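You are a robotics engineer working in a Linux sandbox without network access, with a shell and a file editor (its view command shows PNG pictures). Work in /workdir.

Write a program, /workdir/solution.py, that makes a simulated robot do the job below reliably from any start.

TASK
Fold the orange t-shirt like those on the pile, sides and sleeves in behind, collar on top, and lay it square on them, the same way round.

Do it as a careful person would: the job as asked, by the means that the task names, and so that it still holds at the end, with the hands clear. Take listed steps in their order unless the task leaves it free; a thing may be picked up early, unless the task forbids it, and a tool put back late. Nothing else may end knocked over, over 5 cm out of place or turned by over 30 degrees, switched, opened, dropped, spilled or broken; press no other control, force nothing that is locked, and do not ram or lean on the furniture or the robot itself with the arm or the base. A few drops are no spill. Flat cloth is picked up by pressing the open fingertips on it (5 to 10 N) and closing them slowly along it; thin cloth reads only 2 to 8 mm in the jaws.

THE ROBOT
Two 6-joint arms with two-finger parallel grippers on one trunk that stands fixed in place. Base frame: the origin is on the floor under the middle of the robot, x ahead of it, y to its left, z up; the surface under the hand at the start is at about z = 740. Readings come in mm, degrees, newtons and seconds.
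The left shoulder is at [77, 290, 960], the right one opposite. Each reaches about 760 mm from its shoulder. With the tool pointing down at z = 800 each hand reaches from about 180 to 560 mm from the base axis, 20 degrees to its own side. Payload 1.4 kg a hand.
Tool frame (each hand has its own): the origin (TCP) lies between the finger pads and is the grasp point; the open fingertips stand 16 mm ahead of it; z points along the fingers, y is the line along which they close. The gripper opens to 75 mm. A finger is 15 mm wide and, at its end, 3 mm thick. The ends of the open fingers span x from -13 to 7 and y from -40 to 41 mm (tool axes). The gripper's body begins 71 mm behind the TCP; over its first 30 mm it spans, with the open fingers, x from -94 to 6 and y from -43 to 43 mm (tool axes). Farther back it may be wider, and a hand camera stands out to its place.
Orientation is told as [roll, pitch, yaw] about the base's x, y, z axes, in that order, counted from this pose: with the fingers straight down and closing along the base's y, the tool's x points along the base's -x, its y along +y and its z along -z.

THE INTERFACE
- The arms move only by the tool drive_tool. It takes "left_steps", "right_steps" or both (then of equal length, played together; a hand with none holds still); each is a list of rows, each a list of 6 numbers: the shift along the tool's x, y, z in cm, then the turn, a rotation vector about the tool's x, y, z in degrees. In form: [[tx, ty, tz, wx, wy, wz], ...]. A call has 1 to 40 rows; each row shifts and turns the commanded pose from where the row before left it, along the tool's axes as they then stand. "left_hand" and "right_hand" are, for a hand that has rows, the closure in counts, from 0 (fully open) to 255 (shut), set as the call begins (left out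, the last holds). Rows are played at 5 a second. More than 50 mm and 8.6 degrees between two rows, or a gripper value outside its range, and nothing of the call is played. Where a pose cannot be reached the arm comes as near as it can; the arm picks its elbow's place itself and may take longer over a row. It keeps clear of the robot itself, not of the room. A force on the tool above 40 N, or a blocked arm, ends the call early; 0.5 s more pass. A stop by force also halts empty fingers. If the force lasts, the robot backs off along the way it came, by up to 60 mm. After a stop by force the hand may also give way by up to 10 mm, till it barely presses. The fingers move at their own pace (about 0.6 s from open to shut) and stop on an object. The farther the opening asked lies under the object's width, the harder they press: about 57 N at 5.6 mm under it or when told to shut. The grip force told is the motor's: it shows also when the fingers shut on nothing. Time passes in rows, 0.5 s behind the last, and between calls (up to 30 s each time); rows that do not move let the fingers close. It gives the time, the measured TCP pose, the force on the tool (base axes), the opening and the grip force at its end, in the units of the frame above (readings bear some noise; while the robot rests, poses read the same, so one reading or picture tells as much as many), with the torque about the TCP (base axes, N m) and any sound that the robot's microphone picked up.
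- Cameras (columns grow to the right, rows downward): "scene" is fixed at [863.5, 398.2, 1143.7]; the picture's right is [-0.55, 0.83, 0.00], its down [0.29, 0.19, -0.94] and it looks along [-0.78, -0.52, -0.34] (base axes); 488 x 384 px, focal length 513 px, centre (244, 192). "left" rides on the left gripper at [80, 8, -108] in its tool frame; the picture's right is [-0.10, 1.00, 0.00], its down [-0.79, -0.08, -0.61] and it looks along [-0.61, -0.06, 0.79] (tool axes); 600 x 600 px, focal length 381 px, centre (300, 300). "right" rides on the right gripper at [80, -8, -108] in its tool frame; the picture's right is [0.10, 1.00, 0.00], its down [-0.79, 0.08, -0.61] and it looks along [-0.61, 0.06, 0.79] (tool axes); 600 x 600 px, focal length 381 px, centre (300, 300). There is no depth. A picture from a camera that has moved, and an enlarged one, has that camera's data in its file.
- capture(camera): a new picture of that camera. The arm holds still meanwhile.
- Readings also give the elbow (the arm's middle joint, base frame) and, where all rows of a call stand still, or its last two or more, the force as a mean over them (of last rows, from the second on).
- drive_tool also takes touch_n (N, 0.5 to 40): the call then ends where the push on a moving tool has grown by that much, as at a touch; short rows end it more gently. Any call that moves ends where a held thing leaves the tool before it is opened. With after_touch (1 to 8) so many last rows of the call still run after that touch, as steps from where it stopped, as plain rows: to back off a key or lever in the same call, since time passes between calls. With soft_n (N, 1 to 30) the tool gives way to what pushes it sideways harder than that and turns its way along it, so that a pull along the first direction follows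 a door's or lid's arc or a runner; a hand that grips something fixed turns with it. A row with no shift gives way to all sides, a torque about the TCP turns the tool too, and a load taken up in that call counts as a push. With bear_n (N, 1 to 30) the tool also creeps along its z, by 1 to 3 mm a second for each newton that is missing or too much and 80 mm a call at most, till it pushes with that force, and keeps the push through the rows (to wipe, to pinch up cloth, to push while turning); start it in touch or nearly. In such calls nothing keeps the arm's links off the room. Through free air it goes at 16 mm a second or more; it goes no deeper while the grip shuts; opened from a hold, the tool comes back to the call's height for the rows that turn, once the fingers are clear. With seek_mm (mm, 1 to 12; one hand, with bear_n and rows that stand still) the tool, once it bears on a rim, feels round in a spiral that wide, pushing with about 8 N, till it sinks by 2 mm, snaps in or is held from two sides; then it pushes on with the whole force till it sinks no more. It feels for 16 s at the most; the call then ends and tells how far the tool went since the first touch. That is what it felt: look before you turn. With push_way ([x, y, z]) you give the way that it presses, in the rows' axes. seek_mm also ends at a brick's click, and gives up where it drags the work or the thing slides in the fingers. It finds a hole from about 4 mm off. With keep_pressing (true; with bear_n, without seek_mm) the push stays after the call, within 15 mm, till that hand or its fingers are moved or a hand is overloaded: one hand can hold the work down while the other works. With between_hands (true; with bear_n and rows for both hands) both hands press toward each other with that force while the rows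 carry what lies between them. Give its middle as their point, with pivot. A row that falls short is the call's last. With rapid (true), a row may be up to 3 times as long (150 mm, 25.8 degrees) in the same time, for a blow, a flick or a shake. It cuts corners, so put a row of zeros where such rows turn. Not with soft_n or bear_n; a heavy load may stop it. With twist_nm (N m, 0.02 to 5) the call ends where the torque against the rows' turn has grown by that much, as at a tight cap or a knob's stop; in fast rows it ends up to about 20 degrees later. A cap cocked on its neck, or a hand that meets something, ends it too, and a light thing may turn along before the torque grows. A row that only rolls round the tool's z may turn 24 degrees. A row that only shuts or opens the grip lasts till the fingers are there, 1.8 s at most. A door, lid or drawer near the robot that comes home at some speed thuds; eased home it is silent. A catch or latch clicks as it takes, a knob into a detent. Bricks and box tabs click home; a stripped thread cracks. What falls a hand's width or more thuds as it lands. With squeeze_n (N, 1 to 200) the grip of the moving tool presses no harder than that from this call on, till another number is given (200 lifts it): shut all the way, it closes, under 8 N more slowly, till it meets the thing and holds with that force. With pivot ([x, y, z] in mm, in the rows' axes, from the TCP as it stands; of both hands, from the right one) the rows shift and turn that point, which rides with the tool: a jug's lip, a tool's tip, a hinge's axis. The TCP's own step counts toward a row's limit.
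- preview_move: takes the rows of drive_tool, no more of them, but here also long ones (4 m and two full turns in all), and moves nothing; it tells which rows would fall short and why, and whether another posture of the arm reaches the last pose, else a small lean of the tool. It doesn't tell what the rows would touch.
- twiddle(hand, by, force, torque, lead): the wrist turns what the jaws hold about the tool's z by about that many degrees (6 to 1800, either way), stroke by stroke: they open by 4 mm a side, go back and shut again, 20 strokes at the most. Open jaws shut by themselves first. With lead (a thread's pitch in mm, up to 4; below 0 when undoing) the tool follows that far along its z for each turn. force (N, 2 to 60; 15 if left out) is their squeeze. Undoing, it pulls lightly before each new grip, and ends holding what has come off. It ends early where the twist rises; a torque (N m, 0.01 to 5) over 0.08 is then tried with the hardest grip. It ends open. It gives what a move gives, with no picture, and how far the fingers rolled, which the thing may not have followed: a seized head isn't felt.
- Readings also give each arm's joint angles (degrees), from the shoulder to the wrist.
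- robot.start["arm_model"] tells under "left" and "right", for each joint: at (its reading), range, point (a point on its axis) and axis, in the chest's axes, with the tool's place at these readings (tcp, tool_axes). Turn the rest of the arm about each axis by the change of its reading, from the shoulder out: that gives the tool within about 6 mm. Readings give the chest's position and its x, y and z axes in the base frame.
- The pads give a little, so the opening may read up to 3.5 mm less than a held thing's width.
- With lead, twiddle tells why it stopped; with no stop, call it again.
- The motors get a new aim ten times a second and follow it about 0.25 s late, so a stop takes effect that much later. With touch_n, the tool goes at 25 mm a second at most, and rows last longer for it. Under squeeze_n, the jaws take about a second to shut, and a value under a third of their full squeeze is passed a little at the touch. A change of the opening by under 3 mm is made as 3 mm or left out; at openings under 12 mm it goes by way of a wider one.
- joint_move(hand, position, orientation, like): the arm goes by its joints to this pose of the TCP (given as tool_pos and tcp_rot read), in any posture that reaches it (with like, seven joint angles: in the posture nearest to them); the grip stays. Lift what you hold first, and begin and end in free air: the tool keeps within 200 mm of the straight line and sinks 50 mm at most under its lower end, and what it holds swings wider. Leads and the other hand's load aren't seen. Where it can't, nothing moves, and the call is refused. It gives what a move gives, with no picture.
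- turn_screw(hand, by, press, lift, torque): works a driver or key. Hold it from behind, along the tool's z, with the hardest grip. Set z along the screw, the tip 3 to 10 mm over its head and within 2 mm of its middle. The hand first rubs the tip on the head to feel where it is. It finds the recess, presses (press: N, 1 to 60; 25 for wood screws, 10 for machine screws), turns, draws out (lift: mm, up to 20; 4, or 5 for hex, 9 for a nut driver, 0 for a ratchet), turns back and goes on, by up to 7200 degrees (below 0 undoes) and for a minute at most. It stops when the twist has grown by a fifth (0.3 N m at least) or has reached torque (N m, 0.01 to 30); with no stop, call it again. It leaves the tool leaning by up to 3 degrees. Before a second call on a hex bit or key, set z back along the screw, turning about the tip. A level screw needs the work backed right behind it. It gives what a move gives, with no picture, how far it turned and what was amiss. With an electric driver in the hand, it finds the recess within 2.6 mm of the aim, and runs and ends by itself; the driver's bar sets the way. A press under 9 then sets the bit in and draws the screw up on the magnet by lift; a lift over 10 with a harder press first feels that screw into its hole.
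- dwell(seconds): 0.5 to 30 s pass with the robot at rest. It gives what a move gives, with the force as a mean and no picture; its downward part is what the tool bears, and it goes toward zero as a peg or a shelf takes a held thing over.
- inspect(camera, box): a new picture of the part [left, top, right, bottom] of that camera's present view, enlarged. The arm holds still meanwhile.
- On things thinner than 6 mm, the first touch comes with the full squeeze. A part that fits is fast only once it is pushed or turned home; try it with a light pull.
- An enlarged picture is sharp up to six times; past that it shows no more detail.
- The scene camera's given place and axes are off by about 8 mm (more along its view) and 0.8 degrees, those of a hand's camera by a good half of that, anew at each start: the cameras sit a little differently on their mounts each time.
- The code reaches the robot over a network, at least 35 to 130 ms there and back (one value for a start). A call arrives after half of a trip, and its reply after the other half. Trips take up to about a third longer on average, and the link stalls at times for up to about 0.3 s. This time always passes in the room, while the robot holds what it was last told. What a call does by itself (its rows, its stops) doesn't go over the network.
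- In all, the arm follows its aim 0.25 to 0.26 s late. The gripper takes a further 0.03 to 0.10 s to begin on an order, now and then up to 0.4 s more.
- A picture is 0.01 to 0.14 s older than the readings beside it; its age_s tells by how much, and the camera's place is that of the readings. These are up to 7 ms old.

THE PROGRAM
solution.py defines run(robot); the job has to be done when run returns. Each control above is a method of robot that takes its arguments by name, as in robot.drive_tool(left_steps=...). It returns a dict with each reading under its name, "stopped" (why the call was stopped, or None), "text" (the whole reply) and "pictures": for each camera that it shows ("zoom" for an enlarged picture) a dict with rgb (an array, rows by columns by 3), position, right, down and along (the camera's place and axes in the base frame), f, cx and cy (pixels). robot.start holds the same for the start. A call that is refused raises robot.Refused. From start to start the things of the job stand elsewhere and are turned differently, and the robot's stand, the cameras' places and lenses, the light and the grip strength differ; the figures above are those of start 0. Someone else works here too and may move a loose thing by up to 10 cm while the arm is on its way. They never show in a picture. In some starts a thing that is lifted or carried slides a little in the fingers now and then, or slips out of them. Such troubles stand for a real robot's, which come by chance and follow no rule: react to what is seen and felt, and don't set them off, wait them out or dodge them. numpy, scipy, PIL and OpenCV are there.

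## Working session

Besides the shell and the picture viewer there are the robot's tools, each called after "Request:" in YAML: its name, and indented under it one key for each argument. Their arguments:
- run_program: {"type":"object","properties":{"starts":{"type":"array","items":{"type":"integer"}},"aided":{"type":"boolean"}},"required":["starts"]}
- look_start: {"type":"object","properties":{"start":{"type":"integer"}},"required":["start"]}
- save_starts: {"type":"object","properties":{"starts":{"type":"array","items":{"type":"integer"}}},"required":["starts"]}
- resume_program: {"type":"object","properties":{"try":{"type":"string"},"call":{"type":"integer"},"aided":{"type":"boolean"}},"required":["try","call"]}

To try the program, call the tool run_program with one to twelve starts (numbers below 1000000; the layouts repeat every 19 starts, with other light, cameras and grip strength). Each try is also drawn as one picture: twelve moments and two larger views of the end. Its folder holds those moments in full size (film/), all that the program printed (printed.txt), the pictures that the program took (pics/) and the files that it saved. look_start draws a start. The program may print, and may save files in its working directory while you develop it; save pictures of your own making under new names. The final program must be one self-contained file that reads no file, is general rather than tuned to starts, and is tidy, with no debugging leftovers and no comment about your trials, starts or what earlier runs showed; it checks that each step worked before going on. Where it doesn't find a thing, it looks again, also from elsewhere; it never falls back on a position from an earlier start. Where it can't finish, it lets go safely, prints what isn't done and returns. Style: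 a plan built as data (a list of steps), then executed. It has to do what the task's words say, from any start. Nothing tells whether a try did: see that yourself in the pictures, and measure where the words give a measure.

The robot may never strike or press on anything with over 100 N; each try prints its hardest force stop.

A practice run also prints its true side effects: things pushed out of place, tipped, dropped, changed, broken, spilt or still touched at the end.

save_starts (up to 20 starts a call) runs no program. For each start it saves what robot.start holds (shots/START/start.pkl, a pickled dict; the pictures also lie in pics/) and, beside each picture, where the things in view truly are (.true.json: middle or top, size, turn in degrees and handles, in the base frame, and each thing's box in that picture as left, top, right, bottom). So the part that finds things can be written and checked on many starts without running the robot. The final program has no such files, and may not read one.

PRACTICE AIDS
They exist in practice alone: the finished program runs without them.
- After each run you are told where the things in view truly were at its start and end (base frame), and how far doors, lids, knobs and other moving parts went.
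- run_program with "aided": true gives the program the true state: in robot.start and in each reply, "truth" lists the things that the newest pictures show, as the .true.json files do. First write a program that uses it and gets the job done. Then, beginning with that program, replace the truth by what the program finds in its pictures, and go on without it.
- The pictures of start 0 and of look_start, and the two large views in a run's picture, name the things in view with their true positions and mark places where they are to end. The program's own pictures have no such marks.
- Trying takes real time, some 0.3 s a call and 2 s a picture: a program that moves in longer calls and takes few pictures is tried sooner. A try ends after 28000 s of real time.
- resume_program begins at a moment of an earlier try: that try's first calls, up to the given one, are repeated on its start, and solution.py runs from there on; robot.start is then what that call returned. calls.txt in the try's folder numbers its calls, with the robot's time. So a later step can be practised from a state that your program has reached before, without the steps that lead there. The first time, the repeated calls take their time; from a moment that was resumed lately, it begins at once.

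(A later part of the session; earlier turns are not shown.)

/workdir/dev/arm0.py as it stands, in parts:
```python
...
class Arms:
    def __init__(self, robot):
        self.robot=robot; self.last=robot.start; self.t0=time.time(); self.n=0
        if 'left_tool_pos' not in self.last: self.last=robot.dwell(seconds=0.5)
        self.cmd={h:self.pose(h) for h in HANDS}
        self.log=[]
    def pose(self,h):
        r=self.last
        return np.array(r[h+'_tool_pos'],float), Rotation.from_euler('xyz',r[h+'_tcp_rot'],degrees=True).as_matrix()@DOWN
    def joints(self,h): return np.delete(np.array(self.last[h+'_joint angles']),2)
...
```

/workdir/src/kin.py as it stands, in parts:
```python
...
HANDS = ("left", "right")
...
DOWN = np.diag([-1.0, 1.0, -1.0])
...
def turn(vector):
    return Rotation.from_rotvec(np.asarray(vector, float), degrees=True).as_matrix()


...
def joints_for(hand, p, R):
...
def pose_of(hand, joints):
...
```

Request:
run_program:
  starts: [0,1,4,11,15,17]
  aided: true

```text
start 0: the program ran to its end; ended at 54 s after 29 calls; force stops 0; side effects: none; picture: runs/005_start0/film.png
truly, at the start (base frame, mm): orange t-shirt middle [498.0, 46.0, 766.0], its own corners (two of the hem, then the upper outer ends) [[516.0, 40.0, 741.0], [480.0, 96.0, 741.0], [457.0, 132.0, 745.0], [565.0, -26.0, 741.0]], the middle of its top edge [494.0, 161.0, 741.0], 24% lying open; folded orange t-shirt middle [463.0, -353.0, 771.0], turned -89.0 degrees; folded orange t-shirt middle [461.0, -350.0, 750.0], turned -91.0 degrees
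truly, at the end (base frame, mm): orange t-shirt middle [498.0, 46.0, 766.0], its own corners (two of the hem, then the upper outer ends) [[516.0, 40.0, 741.0], [480.0, 96.0, 741.0], [457.0, 132.0, 745.0], [565.0, -26.0, 741.0]], the middle of its top edge [494.0, 161.0, 741.0], 24% lying open; folded orange t-shirt middle [463.0, -353.0, 771.0], turned -89.0 degrees; folded orange t-shirt middle [461.0, -350.0, 750.0], turned -91.0 degrees
[([498.0, 46.0, 766.0], None), ([463.0, -353.0, 771.0], -89.0), ([461.0, -350.0, 750.0], -91.0)]
near real 27 sim 30.0  | l [461.9, 66.8, 950.8] off [-1.5  0.7  0.8] F [-2.9, 2.4, -1.6] w 74.9 | r [363.0, -326.3, 1147.4] off [ 1.8 -0.5  0.8] F [0.5, 0.0, 0.1] w 0.0
near real 29 sim 32.3  | l [497.6, 46.5, 882.8] off [-0.4  0.5  2.8] F [-3.7, 0.6, 0.0] w 74.9 | r [363.0, -326.3, 1147.3] off [ 1.8 -0.5  0.7] F [0.3, -0.7, 0.6] w 0.0
near real 32 sim 36.0  | l [496.7, 47.4, 876.2] off [-1.3  1.4 -3.8] F [-1.5, 0.6, -0.3] w 74.9 | r [363.0, -326.4, 1147.2] off [ 1.8 -0.6  0.6] F [-0.4, -0.7, 0.9] w 0.0
near real 37 sim 44.1  | l [259.4, 333.5, 1069.7] off [ 1.  -1.5  0.8] F [0.3, 0.1, 0.1] w 74.9 | r [462.3, 17.7, 953.0] off [-4.3 -3.5  3. ] F [-2.8, -4.0, -0.7] w 75.0
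near real 40 sim 46.4  | l [259.3, 333.5, 1069.6] off [ 0.9 -1.5  0.7] F [1.0, -0.5, 0.3] w 74.9 | r [498.0, 44.5, 887.7] off [-0.  -1.5  7.7] F [-1.6, -2.4, 0.3] w 75.0
near real 43 sim 50.2  | l [259.2, 333.5, 1069.4] off [ 0.8 -1.5  0.5] F [1.6, -0.6, 0.5] w 74.9 | r [495.5, 46.7, 877.3] off [-2.5  0.7 -2.7] F [-3.1, -1.4, -1.4] w 75.0
end real 45 sim 53.5  | l [259.3, 333.3, 1069.4] off [ 0.9 -1.7  0.5] F [0.0, -0.8, 1.0] w 74.9 | r [263.1, -335.9, 1071.4] off [ 4.7 -0.9  2.5] F [0.9, 1.7, 0.5] w 75.0

start 1: the program ran to its end; ended at 55 s after 29 calls; force stops 0; side effects: none; picture: runs/005_start1/film.png
truly, at the start (base frame, mm): orange t-shirt middle [482.0, 164.0, 766.0], its own corners (two of the hem, then the upper outer ends) [[495.0, 178.0, 741.0], [429.0, 169.0, 741.0], [387.0, 162.0, 745.0], [576.0, 196.0, 741.0]], the middle of its top edge [376.0, 208.0, 741.0], 24% lying open
truly, at the end (base frame, mm): orange t-shirt middle [482.0, 164.0, 766.0], its own corners (two of the hem, then the upper outer ends) [[495.0, 178.0, 741.0], [429.0, 169.0, 741.0], [387.0, 162.0, 745.0], [576.0, 196.0, 741.0]], the middle of its top edge [376.0, 208.0, 741.0], 24% lying open
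[([482.0, 164.0, 766.0], None)]
near real 29 sim 30.4  | l [439.9, 176.7, 953.4] off [-4.   0.4  3.4] F [-2.6, 0.2, -1.4] w 74.8 | r [361.0, -327.1, 1144.9] off [-0.2 -1.3 -1.7] F [-0.6, -0.8, 0.1] w 0.0
near real 31 sim 32.8  | l [481.4, 161.5, 888.8] off [-0.6 -2.5  8.8] F [0.6, 0.3, 0.3] w 74.8 | r [361.0, -327.2, 1144.8] off [-0.2 -1.4 -1.8] F [0.8, -0.3, -0.4] w 0.0
near real 34 sim 36.5  | l [482.4, 163.7, 882.7] off [ 0.4 -0.3  2.7] F [0.8, 0.3, 0.8] w 74.8 | r [360.9, -327.2, 1144.7] off [-0.3 -1.4 -1.9] F [0.5, -0.5, 0.9] w 0.0
near real 39 sim 44.7  | l [261.4, 335.6, 1069.2] off [3.  0.6 0.3] F [0.5, -1.0, 0.9] w 74.8 | r [451.7, 132.1, 951.6] off [-3.4 -2.3  1.6] F [-0.5, -1.1, -0.2] w 74.8
near real 42 sim 47.3  | l [261.3, 335.7, 1069.1] off [2.9 0.7 0.2] F [0.5, -0.3, 1.0] w 74.8 | r [484.0, 161.8, 884.7] off [ 2.  -2.2  4.7] F [-2.5, -5.3, -0.7] w 74.8
near real 45 sim 51.1  | l [261.1, 335.7, 1068.9] off [2.7 0.7 0. ] F [0.2, -0.7, 1.2] w 74.8 | r [481.1, 165.4, 883.6] off [-0.9  1.4  3.6] F [0.0, 1.3, -0.3] w 74.8
end real 48 sim 55.2  | l [261.1, 335.9, 1068.9] off [2.7 0.9 0. ] F [1.2, -0.5, 0.1] w 74.8 | r [261.3, -335.4, 1068.6] off [ 2.9 -0.4 -0.3] F [1.7, 0.9, 1.4] w 74.8

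start 4: the program ran to its end; ended at 55 s after 29 calls; force stops 0; side effects: none; picture: runs/005_start4/film.png
truly, at the start (base frame, mm): orange t-shirt middle [513.0, 196.0, 766.0], its own corners (two of the hem, then the upper outer ends) [[531.0, 201.0, 741.0], [470.0, 228.0, 741.0], [432.0, 245.0, 745.0], [609.0, 174.0, 741.0]], the middle of its top edge [446.0, 290.0, 741.0], 24% lying open
truly, at the end (base frame, mm): orange t-shirt middle [513.0, 196.0, 766.0], its own corners (two of the hem, then the upper outer ends) [[531.0, 201.0, 741.0], [470.0, 228.0, 741.0], [432.0, 245.0, 745.0], [609.0, 174.0, 741.0]], the middle of its top edge [446.0, 290.0, 741.0], 24% lying open
[([513.0, 196.0, 766.0], None)]
near real 29 sim 30.2  | l [470.6, 206.1, 952.7] off [-3.4  1.1  2.7] F [-2.9, 0.7, -0.6] w 75.0 | r [360.7, -325.9, 1146.2] off [-0.5 -0.1 -0.4] F [0.2, -0.7, 1.1] w 0.0
near real 31 sim 32.6  | l [511.6, 194.9, 884.6] off [-1.4 -1.1  4.6] F [-2.8, 0.6, 0.2] w 75.0 | r [360.7, -325.8, 1146.1] off [-0.5  0.  -0.5] F [0.7, -0.2, 0.3] w 0.0
near real 34 sim 36.5  | l [514.7, 198.3, 883.6] off [1.7 2.3 3.6] F [1.4, -0.2, -0.1] w 75.0 | r [360.7, -325.9, 1146.0] off [-0.5 -0.1 -0.6] F [0.9, -1.5, 0.7] w 0.0
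near real 40 sim 44.9  | l [261.1, 334.8, 1070.2] off [ 2.7 -0.2  1.3] F [0.1, -0.5, 1.4] w 75.0 | r [483.9, 162.7, 954.5] off [-2.1 -3.8  4.5] F [-2.4, -2.4, -0.6] w 75.0
near real 43 sim 47.3  | l [261.1, 334.8, 1070.1] off [ 2.7 -0.2  1.2] F [0.3, -0.8, 0.1] w 75.0 | r [492.4, 170.7, 884.8] off [ 0.8 -1.9  4.8] F [-1.8, -3.8, -0.1] w 75.0
near real 45 sim 51.1  | l [260.8, 335.3, 1070.3] off [2.4 0.3 1.4] F [-0.7, 0.1, 0.8] w 75.0 | r [490.7, 173.4, 881.7] off [-0.9  0.8  1.7] F [-0.9, -1.2, 0.4] w 75.0
end real 49 sim 55.1  | l [260.6, 335.4, 1070.2] off [2.2 0.4 1.3] F [0.5, -0.3, 1.0] w 75.0 | r [262.1, -332.8, 1069.0] off [3.7 2.2 0.1] F [-0.2, -0.4, 0.1] w 75.0

start 11: the program ran to its end; ended at 54 s after 29 calls; force stops 0; side effects: none; picture: runs/005_start11/film.png
truly, at the start (base frame, mm): orange t-shirt middle [415.0, -329.0, 766.0], its own corners (two of the hem, then the upper outer ends) [[422.0, -346.0, 741.0], [441.0, -282.0, 741.0], [452.0, -241.0, 745.0], [407.0, -428.0, 741.0]], the middle of its top edge [498.0, -249.0, 741.0], 24% lying open; folded orange t-shirt middle [150.0, -573.0, 750.0], turned -136.0 degrees
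truly, at the end (base frame, mm): orange t-shirt middle [415.0, -329.0, 766.0], its own corners (two of the hem, then the upper outer ends) [[422.0, -346.0, 741.0], [441.0, -282.0, 741.0], [452.0, -241.0, 745.0], [407.0, -428.0, 741.0]], the middle of its top edge [498.0, -249.0, 741.0], 24% lying open; folded orange t-shirt middle [148.0, -577.0, 771.0], turned -134.0 degrees; folded orange t-shirt middle [150.0, -573.0, 750.0], turned -136.0 degrees
[([415.0, -329.0, 766.0], None), ([150.0, -573.0, 750.0], -136.0)]
near real 28 sim 30.5  | l [374.1, -256.1, 953.4] off [-0.5  1.3  3.4] F [-2.6, 4.8, -0.5] w 74.8 | r [361.5, -327.1, 1145.4] off [ 0.3 -1.3 -1.2] F [0.8, 0.4, 0.4] w 0.0
near real 31 sim 33.1  | l [375.2, -259.2, 887.3] off [ 0.6 -1.8  7.3] F [-2.6, 4.2, -0.4] w 74.8 | r [361.4, -327.1, 1145.3] off [ 0.2 -1.3 -1.3] F [0.6, -0.5, 0.6] w 0.0
near real 34 sim 36.8  | l [374.9, -255.9, 873.0] off [ 0.3  1.5 -7. ] F [2.1, -3.2, -0.2] w 74.8 | r [361.4, -327.2, 1145.2] off [ 0.2 -1.4 -1.4] F [0.2, -0.3, 1.7] w 0.0
near real 40 sim 45.7  | l [260.3, 334.6, 1070.1] off [ 1.9 -0.4  1.2] F [0.4, -0.9, 1.4] w 74.8 | r [371.7, -325.6, 952.5] off [-3.4  0.1  2.5] F [-2.5, -0.1, -1.2] w 75.0
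near real 42 sim 48.0  | l [260.2, 334.6, 1070.1] off [ 1.8 -0.4  1.2] F [0.7, -0.9, 0.3] w 74.8 | r [415.8, -330.0, 884.9] off [ 0.8 -1.   4.9] F [0.0, 0.5, 0.5] w 75.0
near real 45 sim 51.8  | l [260.1, 334.7, 1069.9] off [ 1.7 -0.3  1. ] F [0.2, 0.1, 0.4] w 74.8 | r [416.0, -328.5, 883.3] off [1.  0.5 3.3] F [-1.1, 0.2, 0.7] w 75.0
end real 48 sim 53.9  | l [260.0, 334.7, 1069.9] off [ 1.6 -0.3  1. ] F [0.5, -0.8, 0.6] w 74.8 | r [261.6, -336.2, 1069.2] off [ 3.2 -1.2  0.3] F [-0.1, 1.2, 0.4] w 75.0

start 15: the program ran to its end; ended at 50 s after 29 calls; force stops 0; side effects: none; picture: runs/005_start15/film.png
truly, at the start (base frame, mm): orange t-shirt middle [287.0, 449.0, 766.0], its own corners (two of the hem, then the upper outer ends) [[306.0, 451.0, 741.0], [251.0, 488.0, 741.0], [215.0, 511.0, 745.0], [378.0, 411.0, 741.0]], the middle of its top edge [237.0, 553.0, 741.0], 24% lying open; folded orange t-shirt middle [612.0, 113.0, 771.0], turned -44.0 degrees; folded orange t-shirt middle [609.0, 114.0, 750.0], turned -46.0 degrees
truly, at the end (base frame, mm): orange t-shirt middle [287.0, 449.0, 766.0], its own corners (two of the hem, then the upper outer ends) [[306.0, 451.0, 741.0], [251.0, 488.0, 741.0], [215.0, 511.0, 745.0], [378.0, 411.0, 741.0]], the middle of its top edge [237.0, 553.0, 741.0], 24% lying open
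[([287.0, 449.0, 766.0], None), ([612.0, 113.0, 771.0], -44.0), ([609.0, 114.0, 750.0], -46.0)]
near real 30 sim 28.3  | l [255.9, 426.6, 953.1] off [ 2.3 -0.5  3.1] F [0.3, -0.5, 0.6] w 75.0 | r [360.6, -326.4, 1146.8] off [-0.6 -0.6  0.2] F [-0.3, 0.0, 0.5] w 0.0
near real 32 sim 30.6  | l [288.6, 449.6, 884.3] off [1.6 0.6 4.3] F [0.8, -1.1, -0.5] w 75.0 | r [360.6, -326.4, 1146.8] off [-0.6 -0.6  0.2] F [0.3, 0.2, -0.5] w 0.0
near real 35 sim 34.4  | l [286.6, 449.5, 880.4] off [-0.4  0.5  0.4] F [0.6, 0.9, -0.6] w 75.0 | r [360.6, -326.5, 1146.7] off [-0.6 -0.7  0.1] F [0.7, 0.7, 0.8] w 0.0
near real 40 sim 42.1  | l [247.3, 350.0, 1065.7] off [-11.1  15.   -3.2] F [-2.6, 4.8, -0.3] w 74.4 | r [308.1, 272.9, 968.4] off [ 62.5 -39.6  18.4] F [3.0, -8.7, 0.4] w 74.4
near real 42 sim 43.1  | l [246.0, 351.2, 1065.7] off [-12.4  16.2  -3.2] F [-3.3, 5.5, 0.0] w 74.4 | r [308.1, 273.4, 968.3] off [ 62.5 -39.1  88.3] F [2.4, -8.2, 0.5] w 74.4
near real 44 sim 46.8  | l [256.3, 338.7, 1066.3] off [-2.1  3.7 -2.6] F [0.1, 0.5, -0.7] w 75.0 | r [275.7, 289.9, 945.2] off [ 30.1 -22.6  65.2] F [-0.5, 0.4, -0.3] w 74.7
end real 47 sim 50.0  | l [256.5, 338.3, 1066.4] off [-1.9  3.3 -2.5] F [0.2, 2.1, -0.7] w 75.0 | r [132.8, -150.1, 916.1] off [-125.6  184.9 -152.8] F [-0.4, 1.3, 0.7] w 74.7

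start 17: the program ran to its end; ended at 54 s after 29 calls; force stops 0; side effects: none; picture: runs/005_start17/film.png
truly, at the start (base frame, mm): orange t-shirt middle [401.0, 89.0, 766.0], its own corners (two of the hem, then the upper outer ends) [[420.0, 91.0, 741.0], [366.0, 129.0, 741.0], [331.0, 153.0, 745.0], [491.0, 49.0, 741.0]], the middle of its top edge [355.0, 194.0, 741.0], 24% lying open
truly, at the end (base frame, mm): orange t-shirt middle [401.0, 89.0, 766.0], its own corners (two of the hem, then the upper outer ends) [[420.0, 91.0, 741.0], [366.0, 129.0, 741.0], [331.0, 153.0, 745.0], [491.0, 49.0, 741.0]], the middle of its top edge [355.0, 194.0, 741.0], 24% lying open
[([401.0, 89.0, 766.0], None)]
near real 28 sim 30.0  | l [362.5, 111.1, 952.1] off [-4.5  1.1  2.1] F [-1.9, 1.6, -1.1] w 74.8 | r [360.2, -327.1, 1149.1] off [-1.  -1.3  2.5] F [-0.5, -0.2, 1.1] w 0.0
near real 31 sim 32.3  | l [400.0, 85.9, 887.1] off [-1.  -3.1  7.1] F [1.6, -0.8, 0.2] w 74.8 | r [360.1, -327.1, 1149.0] off [-1.1 -1.3  2.4] F [-0.4, 0.4, 0.6] w 0.0
near real 34 sim 36.0  | l [401.6, 90.1, 883.1] off [0.6 1.1 3.1] F [-0.7, 2.0, -0.5] w 74.8 | r [360.1, -327.3, 1148.8] off [-1.1 -1.5  2.2] F [-0.4, -0.5, 0.5] w 0.0
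near real 40 sim 44.6  | l [259.9, 334.6, 1070.2] off [ 1.5 -0.4  1.3] F [1.2, 0.8, 1.2] w 74.8 | r [371.6, 57.1, 953.8] off [-3.  -1.8  3.8] F [0.5, 0.6, 0.2] w 75.1
near real 42 sim 46.9  | l [259.7, 334.4, 1070.1] off [ 1.3 -0.6  1.2] F [1.3, -1.0, 0.8] w 74.8 | r [401.8, 87.2, 887.0] off [ 0.8 -1.8  7. ] F [-0.1, 0.3, 0.5] w 75.1
near real 45 sim 50.7  | l [259.6, 334.4, 1070.0] off [ 1.2 -0.6  1.1] F [0.7, 0.3, 1.3] w 74.8 | r [398.6, 89.3, 878.1] off [-2.4  0.3 -1.9] F [-3.4, -2.5, -0.2] w 75.1
end real 48 sim 54.2  | l [259.5, 334.4, 1069.9] off [ 1.1 -0.6  1. ] F [0.6, -0.2, 0.3] w 74.8 | r [259.5, -336.1, 1072.8] off [ 1.1 -1.1  3.9] F [0.2, 0.6, 1.0] w 75.1
```

```bash
cd /workdir; ls runs; ls -l --time-style=full-iso runs/*/printed.txt
```

```text
002_start1
003_start0
004_start0
005_start0
005_start1
005_start11
005_start15
005_start17
005_start4
-rw-r--r-- 1 agent agent 7050 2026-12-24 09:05:04.661963056 +0000 runs/003_start0/printed.txt
-rw-r--r-- 1 agent agent 3217 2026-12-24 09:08:42.713453898 +0000 runs/004_start0/printed.txt
-rw-r--r-- 1 agent agent 1287 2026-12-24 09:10:58.584910262 +0000 runs/005_start0/printed.txt
-rw-r--r-- 1 agent agent 1215 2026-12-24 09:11:01.143864746 +0000 runs/005_start1/printed.txt
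-rw-r--r-- 1 agent agent 1263 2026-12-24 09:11:01.640362805 +0000 runs/005_start11/printed.txt
-rw-r--r-- 1 agent agent 1306 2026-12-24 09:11:00.025126358 +0000 runs/005_start15/printed.txt
-rw-r--r-- 1 agent agent 1216 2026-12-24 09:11:01.599864768 +0000 runs/005_start17/printed.txt
-rw-r--r-- 1 agent agent 1219 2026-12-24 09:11:03.408173249 +0000 runs/005_start4/printed.txt
```

```bash
cd /workdir; python3 - <<'E'
import pickle,cv2,numpy as np,glob
ims=[]
for r,i in [(0,0),(0,10),(0,13),(17,0),(17,11),(4,12)]:
    d=pickle.load(open(f'runs/005_start{r}/snap_{i:03d}.pkl','rb'));im=d['rgb'].astype(int)
    m=((im[...,0]>1.5*im[...,1])&(im[...,0]>2.2*im[...,2])&(im[...,0]>80)).astype(np.uint8)
    t=[t for t in d['truth'] if t['name'].startswith('or')][0]
    v=(np.array(t['centre'])-d['position'])@np.c_[d['right'],d['down'],d['along']];u=v[:2]/v[2]*381+300
    s=170/v[2]*381
    M=np.array([[266/s,0,266-u[0]*266/s],[0,266/s,266-u[1]*266/s]])
    ims.append(cv2.warpAffine(d['rgb'][:,:,::-1],M,(532,532),flags=cv2.INTER_CUBIC))
cv2.imwrite('pics/a.png',np.vstack([np.hstack(ims[:3]),np.hstack(ims[3:])]))
for r in [1,4,17]:
    s=set()
    for f in glob.glob(f'runs/005_start{r}/snap*'):
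        for t in pickle.load(open(f,'rb'))['truth']: s.add((t['name'],tuple(t['centre']),t.get('yaw')))
    print(r,s)
E
```

```text
1 {('folded orange t-shirt', (789.0, -134.0, 771.0), -44.0), ('orange t-shirt', (482.0, 164.0, 766.0), None), ('folded orange t-shirt', (786.0, -133.0, 750.0), -46.0)}
4 {('folded orange t-shirt', (789.0, -134.0, 771.0), -44.0), ('orange t-shirt', (513.0, 196.0, 766.0), None), ('folded orange t-shirt', (786.0, -133.0, 750.0), -46.0)}
17 {('folded orange t-shirt', (718.0, -205.0, 771.0), -44.0), ('orange t-shirt', (401.0, 89.0, 766.0), None), ('folded orange t-shirt', (715.0, -204.0, 750.0), -46.0)}
```

View /workdir/pics/a.png

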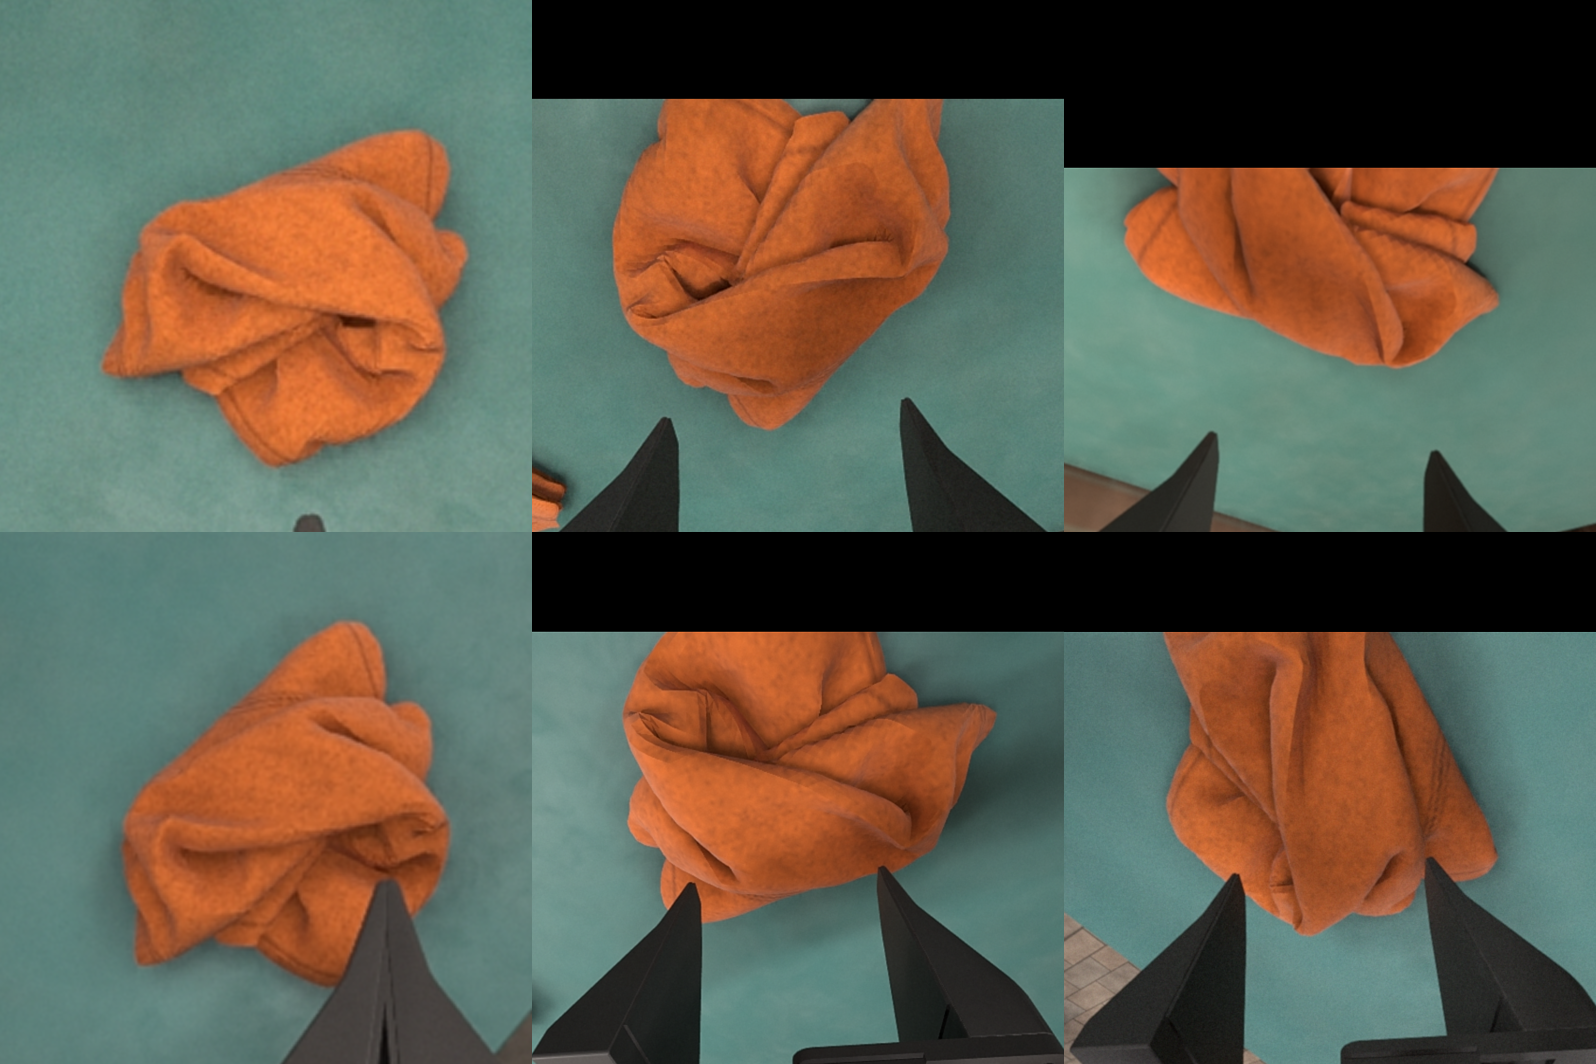

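```bash
cd /workdir; cat > dev/u.py <<'E'
import sys,pickle,glob; sys.path.insert(0,'/workdir/src')
from kin import *
np.set_printoptions(suppress=True,linewidth=200,precision=2)
def load(run): return [pickle.load(open(f,'rb')) for f in sorted(glob.glob(f'/workdir/runs/{run}/snap_*.pkl'))]
def proj(d,P):
    v=(np.asarray(P,float)-d['position'])@np.c_[d['right'],d['down'],d['along']]
    return v[...,:2]/np.maximum(v[...,2:],1)*d['f']+[d['cx'],d['cy']]
def rect(d,im=None,z=740,res=2.,x=(100,900),y=(-700,700)):
    X,Y=np.meshgrid(np.arange(x[1],x[0],-res),np.arange(y[1],y[0],-res),indexing='ij')
    u=proj(d,np.dstack([X,Y,X*0+z])).astype(np.float32)-.5
    return cv2.remap(d['rgb'] if im is None else im,u[...,0],u[...,1],cv2.INTER_LINEAR)
def tile(ims,C,name='a'):
    ims=list(ims);H=max(i.shape[0] for i in ims);W=max(i.shape[1] for i in ims)
    ims=[cv2.copyMakeBorder(i if i.ndim==3 else np.dstack([i]*3),0,H-i.shape[0]+2,0,W-i.shape[1]+2,cv2.BORDER_CONSTANT) for i in ims]
    C=min(C,len(ims))
    while len(ims)%C: ims.append(ims[0]*0)
    cv2.imwrite(f'/workdir/pics/{name}.png',np.vstack([np.hstack(ims[i:i+C]) for i in range(0,len(ims),C)])[:,:,::-1])
E
cd dev; python3 - <<'E'
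from u import *
D=load('005_start0');ims=[]
for i in [0,7,2]:
    d=D[i];ims.append(rect(d))
    g=np.log(rect(d).astype(np.float32).sum(2)+10)
    b=cv2.GaussianBlur(g,(0,0),1.5)-cv2.GaussianBlur(g,(0,0),6)
    ims.append(np.clip(128+b*6000,0,255).astype(np.uint8))
tile(ims,2)
E
```

```text
(no output)
```

View /workdir/pics/a.png

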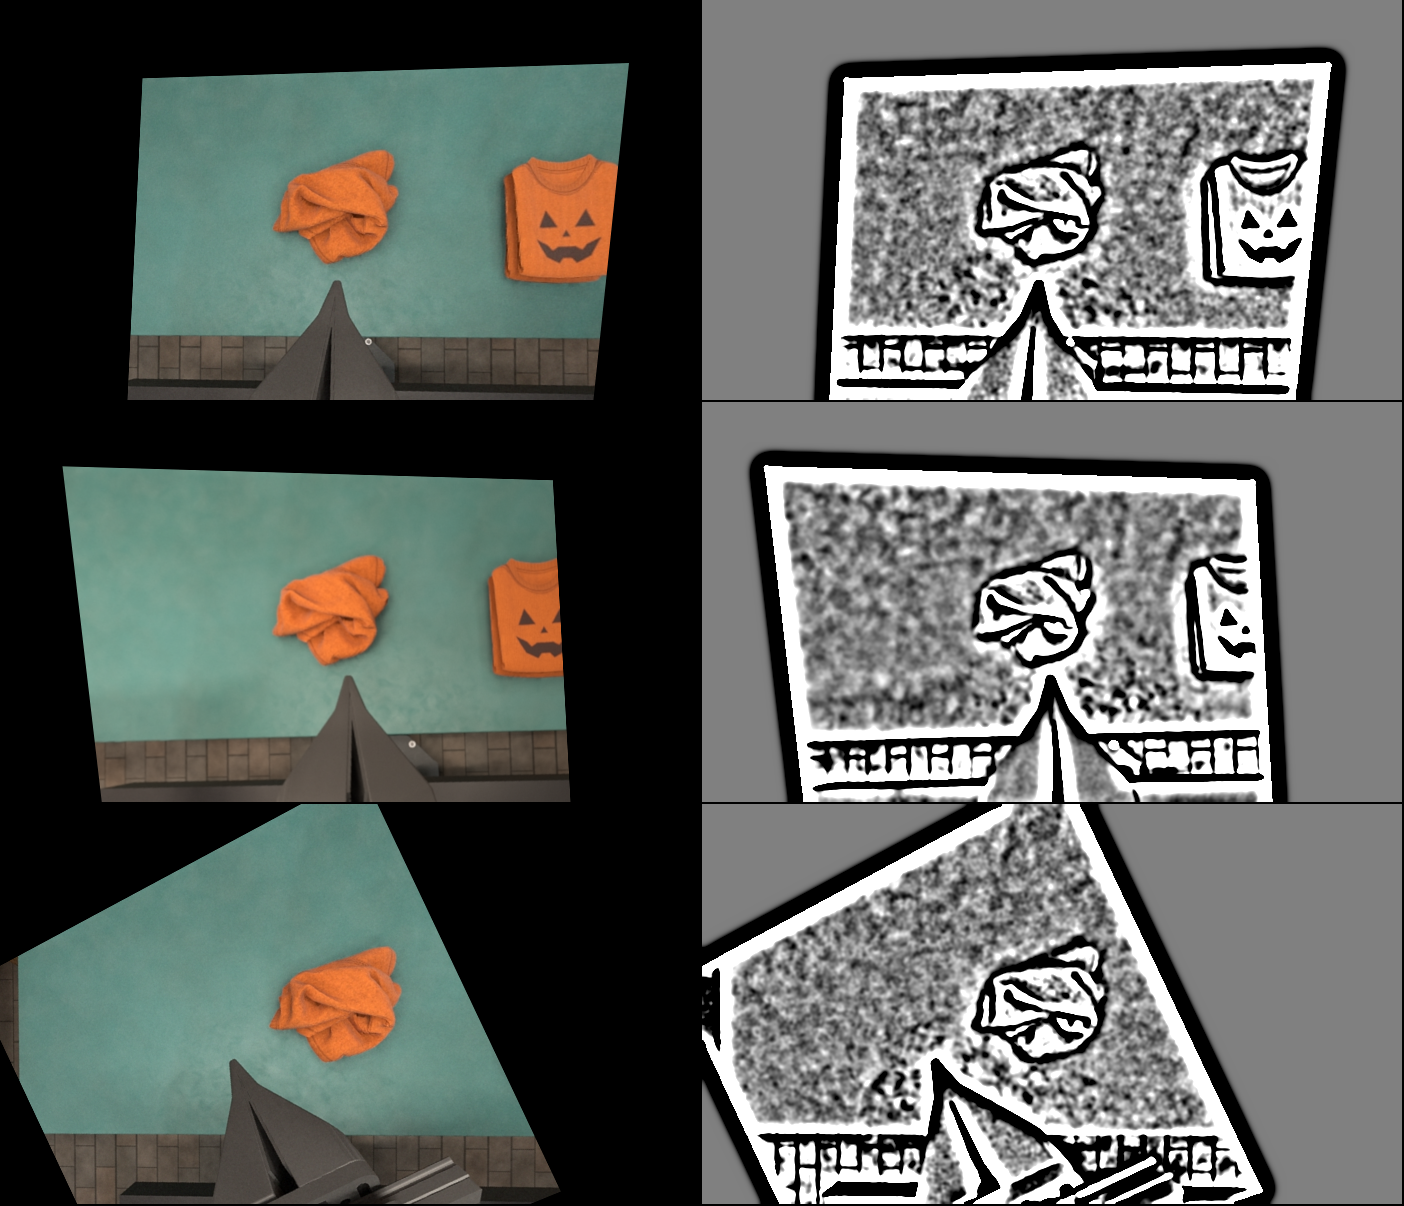

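```bash
cd /workdir/dev; cat > cal1.py <<'E'
from u import *
import scipy.sparse as sp
RES=2.5;XR=(-100,1100);YR=(-900,900)
def table_mask(rgb):
    f=cv2.GaussianBlur(rgb.astype(np.float32),(0,0),1.2)
    m=(f[...,1]>1.13*f[...,0]+3)&(f[...,1]>.8*f[...,2])&(f[...,1]>35)
    return cv2.erode(m.astype(np.uint8),np.ones((9,9),np.uint8))
def texture(d):
    m=table_mask(d['rgb']).astype(np.float32)
    g=np.log(d['rgb'].astype(np.float32).sum(2)+10)
    k=(d['position'][2]-740)/d['f']/RES
    g=cv2.GaussianBlur(g,(0,0),max(.4,.5/k))
    m=(rect(d,m,res=RES,x=XR,y=YR)>.99).astype(np.float32);g=rect(d,g,res=RES,x=XR,y=YR)*m
    bl=lambda s:cv2.GaussianBlur(g,(0,0),s)/np.maximum(cv2.GaussianBlur(m,(0,0),s),1e-3)
    b=(bl(1.0)-bl(3))*cv2.erode(m,np.ones((7,7)));m=cv2.erode(m,np.ones((7,7)))
    s=np.sqrt(cv2.GaussianBlur(b*b,(0,0),6)/np.maximum(cv2.GaussianBlur(m,(0,0),6),1e-3))
    return b/(s+1e-3),m
def world(ij): return np.c_[XR[1]-ij[:,0]*RES,YR[1]-ij[:,1]*RES,np.full(len(ij),740.)]
def match(a,b,P=16,S=24):
    (A,ma),(B,mb)=a,b
    ok=(cv2.blur(ma,(2*P,2*P))>.85)&(cv2.blur(mb,(2*P,2*P))>.7)
    out=[]
    for i in range(P+S,A.shape[0]-P-S,P+4):
        for j in range(P+S,A.shape[1]-P-S,P+4):
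            if not ok[i,j]: continue
            r=cv2.matchTemplate(B[i-P-S:i+P+S+1,j-P-S:j+P+S+1],A[i-P:i+P+1,j-P:j+P+1],cv2.TM_CCORR)/(2*P+1)**2
            y,x=np.unravel_index(r.argmax(),r.shape)
            if 0<y<2*S and 0<x<2*S and r[y,x]>.15:
                dy=.5*(r[y-1,x]-r[y+1,x])/(r[y-1,x]-2*r[y,x]+r[y+1,x]);dx=.5*(r[y,x-1]-r[y,x+1])/(r[y,x-1]-2*r[y,x]+r[y,x+1])
                out.append([i,j,i+y+dy-S,j+x+dx-S,r[y,x]])
    out=np.array(out)
    if len(out)<6: return None,len(out)
    H,inl=cv2.estimateAffine2D(out[:,:2].copy(),out[:,2:4].copy(),ransacReprojThreshold=1.8)
    if H is None or inl.sum()<6 or np.abs(H[:,:2]-np.eye(2)).max()>.2: return None,len(out)
    return out[inl[:,0]>0],len(out)
def ray(d,P):
    return (proj(d,P)-[d['cx'],d['cy']])/d['f']
if __name__=='__main__':
  for s in [0,1,4,11,15,17]:
    D=load(f'005_start{s}');t=time.time();T=[texture(d) for d in D];M=[];tot=0
    for a in range(len(D)):
        for b in range(a):
            m,n=match(T[a],T[b]);tot+=n
            if m is not None: M.append((a,b,ray(D[a],world(m[:,:2])),ray(D[b],world(m[:,2:4])),np.linalg.norm(m[:,:2]-m[:,2:4],axis=1).mean()*RES))
    print(s,len(M),sum(len(m[2]) for m in M),tot,time.time()-t,np.percentile([m[4] for m in M],[10,50,90,100]),[sum(len(m[2]) for m in M if i in m[:2]) for i in range(len(D))])
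    pickle.dump(M,open(f'm{s}.pkl','wb'))
E
python3 cal1.py
```

```text
0 73 1401 2215 1.1595613956451416 [14.46 33.28 54.64 62.76] [316, 168, 330, 216, 164, 64, 184, 354, 207, 135, 104, 64, 35, 231, 129, 101]
1 61 1389 1995 1.1167099475860596 [11.45 22.93 41.37 49.24] [159, 43, 320, 80, 193, 0, 339, 279, 320, 36, 104, 84, 0, 337, 255, 229]
4 54 959 1601 0.9885032176971436 [11.69 29.07 52.24 60.11] [137, 42, 216, 91, 108, 0, 182, 211, 255, 51, 99, 41, 0, 205, 131, 149]
11 30 488 1265 0.8991456031799316 [19.3  33.33 53.97 65.38] [80, 180, 56, 107, 0, 86, 31, 45, 0, 147, 64, 40, 31, 73, 6, 30]
15 61 1109 1648 1.0163238048553467 [13.23 29.86 50.91 64.67] [88, 44, 194, 51, 188, 0, 268, 177, 227, 29, 156, 30, 53, 246, 252, 215]
17 45 961 1731 1.066298246383667 [ 8.88 34.88 53.52 62.89] [279, 24, 332, 97, 140, 0, 241, 212, 159, 47, 65, 38, 0, 149, 77, 62]
```

```bash
cd /workdir/dev; cat > cal2.py <<'E'
from cal1 import *
def rot(e): return Rotation.from_euler('xyz',e,degrees=True).as_matrix()@DOWN
def grav(h,q):
    # gravity torque per joint by finite differences (N m)
    def U(q):
        p,R=pose_of(h,q);r=np.radians(q);e=264*math.cos(r[1]);f=e+252*math.cos(r[1]+r[2]-.24)
        return 9.81e-3*(1.2*e/2+1.0*(e+f)/2+.5*f+1.0*((p-110*R[:,2]-35*R[:,0])[2]-960))
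    return np.array([(U(q+np.eye(6)[i]*.5)-U(q-np.eye(6)[i]*.5))/math.radians(1) for i in range(6)])
def prep(d):
    h=d['cam'];r=d['read'];p=np.array(r[h+'_tool_pos']);R=rot(r[h+'_tcp_rot'])
    d['K']=np.c_[d['right'],d['down'],d['along']]
    d['q']=joints_for(h,p,R);d['mp']=R.T@(d['position']-p);d['mR']=R.T@d['K'];d['g']=grav(h,d['q'])
NH=20
def camera(d,x,e):
    p,R=pose_of(d['cam'],d['q']+x[:6]-x[12:18]*d['g']+e)
    return p+R@(d['mp']+x[6:9]),R@d['mR']@turn(x[9:12])
def ground(C,K,u,x):
    u=u*(1+x[18]+x[19]*(u**2).sum(1,keepdims=True))
    v=np.c_[u,np.ones(len(u))]@K.T
    return C[:2]+v[:,:2]*((740-C[2])/v[:,2:])
def solve(D,M,sig,se):
    n=len(D);S=np.r_[sig,sig,np.tile(se,n)]
    def f(z):
        x=z*S;X={'left':x[:NH],'right':x[NH:2*NH]};E=x[2*NH:].reshape(n,6)
        cams=[camera(d,X[d['cam']],E[i]) for i,d in enumerate(D)]
        r=np.concatenate([(ground(*cams[a],ua,X[D[a]['cam']])-ground(*cams[b],ub,X[D[b]['cam']])).ravel() for a,b,ua,ub,_ in M])
        return r
    z=np.zeros(len(S))
    for it,c in enumerate([30,15,8,4,2,2]):
        r=f(z);J=np.array([(f(z+np.eye(len(z))[i]*.01)-r)/.01 if S[i] else r*0 for i in range(len(z))]).T
        w=np.repeat(1/(1+(r.reshape(-1,2)**2).sum(1)/c**2),2)/4
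        z-=np.linalg.solve(J.T@(J*w[:,None])+np.eye(len(z)),J.T@(w*r)+z)
    r=f(z);x=z*S
    return x[:NH],x[NH:2*NH],x[2*NH:].reshape(n,6),np.linalg.norm(r.reshape(-1,2),axis=1)
def fixed(D,xl,xr,E):
    o=[]
    for d,e in zip(D,E):
        C,K=camera(d,xl if d['cam']=='left' else xr,e);o.append(dict(d,position=C,right=K[:,0],down=K[:,1],along=K[:,2]))
    return o
def matches(D,S=24):
    T=[texture(d) for d in D];M=[]
    for a in range(len(D)):
        for b in range(a):
            m,n=match(T[a],T[b],S=S)
            if m is not None: M.append((a,b,ray(D[a],world(m[:,:2])),ray(D[b],world(m[:,2:4])),0))
    return M
if __name__=='__main__':
  for s in [0,1,4,11,15,17]:
    D=load(f'005_start{s}');[prep(d) for d in D];M=pickle.load(open(f'm{s}.pkl','rb'))
    sig=np.r_[[2]*6,[4]*3,[.5]*3,[0,.2,.2,1,1,1],.02,.02]
    xl,xr,E,r=solve(D,M,sig,[0]*6)
    M=matches(fixed(D,xl,xr,E),8);pickle.dump(M,open(f'n{s}.pkl','wb'))
    xl,xr,E,r=solve(D,M,sig,[0]*6)
    print(s,len(r),'res',np.percentile(r,[50,90]));print(xl);print(xr)
    xl,xr,E,r=solve(D,M,sig,[.3]*6)
    print('  free res',np.percentile(r,[50,90]),E.std(0));print(xl);print(xr)
E
time python3 cal2.py
```

```text
0 2335 res [1.67 3.3 ]
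[-1.33 -1.09  5.39  1.07  1.17  0.01  3.99  5.63 -4.22 -0.33 -0.04 -0.17  0.    0.08 -0.61 -0.13 -0.67 -0.67  0.    0.01]
[ 2.32 -0.35 -1.5  -2.45  1.37  1.56  2.73  1.01 -4.8  -0.34 -0.01  0.28  0.    0.04  0.3   1.3   0.23  0.99  0.    0.  ]
  free res [0.96 2.28] [0.13 0.1  0.13 0.13 0.29 0.08]
[-0.81 -0.27  1.57  0.95  1.44  0.22  1.99  4.16 -0.    0.02  0.14 -0.08  0.   -0.    0.06  0.09 -0.3  -0.01  0.    0.  ]
[ 2.12 -0.39  0.54 -2.54  1.33  1.85  0.49  0.78 -3.55 -0.14  0.03  0.14  0.    0.01  0.06 -0.26  0.15  0.08 -0.    0.  ]
1 1504 res [1.45 3.65]
[-1.48 -0.79  3.2   0.61 -2.91  1.2   1.97 -1.09 -4.54 -0.47  0.31  0.19  0.    0.08 -0.27  0.75 -0.03  0.73 -0.    0.01]
[  0.49  -0.48   2.49  -0.06   0.42   1.45   4.71   0.05 -10.04  -0.59  -0.13  -0.02   0.     0.07  -0.34   1.5   -0.34   1.11  -0.     0.  ]
  free res [0.95 2.55] [0.13 0.1  0.13 0.08 0.22 0.11]
[-1.45 -0.84  1.63  0.44 -2.58  1.1  -1.67 -0.24 -0.04 -0.28  0.12  0.02  0.    0.04  0.06  0.33 -0.18 -0.01 -0.    0.  ]
[ 0.52 -0.07  0.46 -0.18  0.39  1.51  1.16  0.04 -7.09 -0.25 -0.21 -0.04  0.    0.03  0.05  0.84 -0.42  0.    0.    0.  ]
4 1395 res [1.81 4.06]
[-0.08  0.48 -2.23  1.42  0.88  0.25 -0.54  0.05 -3.29 -0.21  0.3   0.14  0.    0.03  0.37  1.02 -0.35 -0.17  0.01  0.  ]
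[ 0.19  1.14 -0.16  4.57  0.93  1.42  4.19  0.88 -0.66 -0.29 -0.1  -0.09  0.    0.09 -0.79  1.21  0.95  2.29 -0.01  0.01]
  free res [1.08 2.78] [0.13 0.09 0.06 0.08 0.22 0.09]
[ 0.4  -0.62  1.04  0.75  0.65  0.66 -1.51  0.91 -3.08 -0.01  0.04 -0.06  0.    0.03  0.05  0.28 -0.23 -0.03 -0.    0.  ]
[ 0.32  0.5  -0.16  1.62  0.97  1.39 -1.1   0.93 -3.14 -0.26 -0.17 -0.06  0.    0.02  0.01  0.93 -0.59  0.09 -0.    0.  ]
11 1129 res [1.51 3.18]
[-0.14 -0.33  1.62  4.86  0.66  1.12 -5.53 -2.36  2.87 -0.05  0.05  0.12  0.    0.09 -0.3  -0.38  1.87  2.62 -0.   -0.  ]
[-0.19 -0.03 -1.11  3.27 -1.89 -1.83  3.96 -2.42 -6.12 -0.35 -0.   -0.07  0.    0.04  0.43  0.92 -0.35  0.3   0.01  0.01]
  free res [1.13 2.76] [0.09 0.08 0.09 0.06 0.17 0.07]
[-0.41 -0.37  1.21  3.39  0.47  0.9  -7.7  -2.17  4.07 -0.07  0.18  0.15  0.    0.05  0.03  0.36  0.71  0.11 -0.   -0.  ]
[ 0.02 -0.36  1.65  2.18 -2.07 -1.61  3.11 -1.   -6.03 -0.18 -0.04 -0.12  0.    0.    0.1   0.91 -0.61 -0.03  0.    0.01]
15 1425 res [1.88 4.18]
[-0.91 -0.29 -0.46 -1.24  0.48  5.71 -0.12 -1.6   3.41 -0.24  0.55  0.11  0.    0.07  0.17  0.23 -0.03 -0.25  0.01  0.01]
[-0.23 -0.26  3.   -1.74 -1.28 -0.75  5.34 -3.14  1.31 -0.02  0.26  0.23  0.    0.08 -0.71  1.89  0.1   2.38  0.01  0.01]
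  free res [1.3  2.89] [0.15 0.09 0.1  0.09 0.19 0.08]
[-0.22 -1.18  1.33 -2.15  0.17  5.57 -0.9  -1.26  2.96 -0.03  0.32 -0.14  0.    0.09  0.09  0.31  0.08  0.    0.    0.  ]
[-0.15 -0.23  1.01 -2.72 -0.94 -0.21  2.65  1.75 -6.21  0.16  0.16  0.03  0.    0.03  0.13  0.37 -0.31  0.17 -0.    0.  ]
17 1769 res [1.73 4.12]
[-2.12 -0.29  0.77  1.44  0.24 -0.58  4.64  4.4  -9.64 -0.07  0.03 -0.01  0.    0.1  -0.05  0.33 -0.21 -1.19  0.    0.01]
[ 2.11  0.12 -1.47 -2.34  0.51  3.2   9.38 -1.59 -7.69 -0.6   0.05  0.41  0.    0.06  0.08 -0.47  0.21  0.56  0.   -0.  ]
  free res [1.09 2.75] [0.14 0.13 0.11 0.1  0.31 0.14]
[-2.1   0.09  0.32  1.3   0.4  -0.63  0.28  2.41 -4.87  0.2   0.17  0.09  0.    0.02 -0.   -0.22 -0.63 -0.04  0.    0.  ]
[ 2.08  0.42 -0.66 -2.99  0.53  3.4   4.35 -1.56 -3.8  -0.17 -0.1   0.25  0.    0.01 -0.03 -0.28  0.05  0.02  0.    0.  ]
real	0m36.787s
user	0m46.997s
sys	0m0.885s
```

```bash
cd /workdir/dev; cat > tips.py <<'E'
from u import *
def rot(e): return Rotation.from_euler('xyz',e,degrees=True).as_matrix()@DOWN
def colours(rgb):
    f=cv2.GaussianBlur(rgb.astype(np.float32),(0,0),.8);r,g,b=f[...,0],f[...,1],f[...,2]
    cloth=(r>1.45*g)&(r>2.0*b)&(r>40)
    table=(g>1.13*r+3)&(g>.8*b)&(g>35)
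    return cloth,table
def fingertips(rgb):
    cloth,table=colours(rgb)
    v=cv2.GaussianBlur(rgb.max(2).astype(np.float32),(0,0),.8)
    tips=[]
    for x0 in (150,355):
        win=np.s_[215:325,x0:x0+95]
        back=(cloth|table)[win]
        if back[:15].mean()<.97: return None
        level=(np.median(v[win][:40])+np.percentile(v[win],3))/2
        dark=cv2.morphologyEx(((v[win]<level)).astype(np.uint8),cv2.MORPH_OPEN,np.ones((3,3),np.uint8))
        n,lab,st,_=cv2.connectedComponentsWithStats(dark)
        if n<2: return None
        k=1+st[1:,4].argmax();ys,xs=np.nonzero(lab==k);top=ys.min()
        if ys.max()<109 or not 10<top<90 or not 5<(ys==top+12).sum()<22: return None
        tips.append([x0+xs[ys<top+5].mean()+.5,215+top])
    return np.array(tips)
if __name__=='__main__':
  O={h:[] for h in HANDS}
  for s in range(19):
    d=pickle.load(open(f'../shots/{s}/start.pkl','rb'))
    for h in HANDS:
        R=rot(d[h+'_tcp_rot']);p=np.array(d[h+'_tool_pos']);c=d['pictures'][h]
        t=fingertips(c['rgb'])
        if t is None: continue
        v=np.c_[(t-300)/c['f'],[1,1]]@(R.T@np.c_[c['right'],c['down'],c['along']]).T;C=R.T@(c['position']-p)
        O[h].append((C+v*((16-C[2])/v[:,2:]))[:,:2].ravel())
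  for h in HANDS: o=np.array(O[h]);print(h,len(o),o.mean(0),o.std(0))
  for s in [0,1,11]:
    for d in load(f'005_start{s}')[10:]: 
        t=fingertips(d['rgb']);print(s,d['cam'],None if t is None else t.ravel())
  for s in range(19):
    d=pickle.load(open(f'../shots/{s}/start.pkl','rb'));o=[]
    for h in HANDS:
        rgb=d['pictures'][h]['rgb'][:430];c,t=colours(rgb);o+=[np.median(rgb[c],0),np.median(rgb[t],0)]
    print(s,*o)
E
python3 tips.py; python3 - <<'E'
import sys; sys.path.insert(0,'/workdir/dev')
from cal2 import *
ims=[]
for s in [0,11,15,17]:
    D=load(f'005_start{s}');[prep(d) for d in D];M=pickle.load(open(f'/workdir/dev/n{s}.pkl','rb'))
    sig=np.r_[1.3,.7,1.3,2.5,1.5,2.5,[4]*3,[.5]*3,[0,.1,.1,.5,.5,0],0,0]
    xl,xr,E,r=solve(D,M,sig,[.3]*6);F=fixed(D,xl,xr,E)
    acc=0;W=1e-6
    for d in F:
        w=np.ones((600,600),np.float32);w[420:]=0
        if d['read'][d['cam']+'_gripper_width']>10: w[255:,:225]=0;w[255:,370:]=0
        else: cv2.fillPoly(w,[np.array([[270,250],[330,250],[430,430],[170,430]])],0)
        k=dict(res=3,x=(-200,1200),y=(-1100,1100));w=rect(d,w,**k)[...,None]*(d['position'][2]-740)**2
        acc=acc+rect(d,**k)*w;W=W+w
    im=(acc/W).astype(np.uint8)
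    for x in range(-200,1200,200):
        for y in range(-1000,1100,200): cv2.circle(im,(int((1100-y)/3),int((1200-x)/3)),4 if x==y==0 else 2,(255,255,0),-1)
    ims.append(im)
tile(ims,2)
E
```

```text
left 7 [  7.66 -39.73   6.48  39.81] [4.69 3.78 2.15 1.99]
right 8 [  4.37 -38.36   4.45  39.55] [2.5  2.23 2.06 5.78]
0 left None
0 left [187.71 271.   393.65 256.  ]
0 left [187.42 273.   394.29 256.  ]
0 right [191.59 244.   398.62 261.  ]
0 right [191.59 244.   398.59 262.  ]
0 right None
1 left None
1 left None
1 left None
1 right [200.2  241.   400.23 259.  ]
1 right [200.43 241.   400.29 259.  ]
1 right [200.32 241.   400.23 259.  ]
11 left None
11 left None
11 left None
11 right [203.06 249.   403.17 267.  ]
11 right None
11 right None
0 [164.  84.  42.] [ 85. 120. 110.] [184.  95.  47.] [ 86. 114. 101.]
1 [199. 110.  58.] [104. 153. 149.] [177. 100.  54.] [ 99. 148. 146.]
2 [166.  84.  43.] [ 82. 117. 111.] [203. 108.  57.] [ 88. 123. 115.]
3 [201. 107.  58.] [ 99. 140. 138.] [205. 114.  64.] [ 95. 134. 133.]
4 [175.  90.  46.] [ 92. 130. 125.] [197. 107.  60.] [117. 166. 164.]
5 [191. 103.  56.] [ 97. 140. 135.] [200. 115.  65.] [ 90. 133. 129.]
6 [253. 136.  65.] [138. 169. 148.] [241. 125.  63.] [115. 146. 132.]
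7 [203. 115.  61.] [100. 146. 140.] [226. 126.  67.] [105. 141. 128.]
8 [177.  91.  47.] [ 83. 115. 107.] [174.  96.  53.] [68. 96. 93.]
9 [162.  90.  48.] [ 80. 122. 120.] [213. 119.  64.] [ 94. 135. 129.]
10 [198. 103.  59.] [102. 138. 143.] [235. 138.  81.] [111. 151. 148.]
11 [173.  90.  44.] [ 99. 140. 130.] [152.  80.  40.] [ 82. 116. 109.]
12 [193. 101.  51.] [ 90. 126. 118.] [201. 108.  58.] [ 84. 115. 108.]
13 [169.  89.  48.] [ 85. 119. 117.] [195.  98.  51.] [ 88. 114. 105.]
14 [173.  92.  46.] [ 84. 121. 113.] [192. 105.  56.] [ 78. 111. 104.]
15 [184.  87.  40.] [ 94. 123. 110.] [246. 126.  62.] [107. 134. 114.]
16 [187.  94.  45.] [ 89. 120. 108.] [181.  90.  45.] [ 83. 109.  96.]
17 [173.  87.  44.] [ 82. 114. 108.] [183.  96.  51.] [ 91. 129. 126.]
18 [202. 100.  51.] [100. 130. 118.] [249. 133.  70.] [111. 150. 136.]
```

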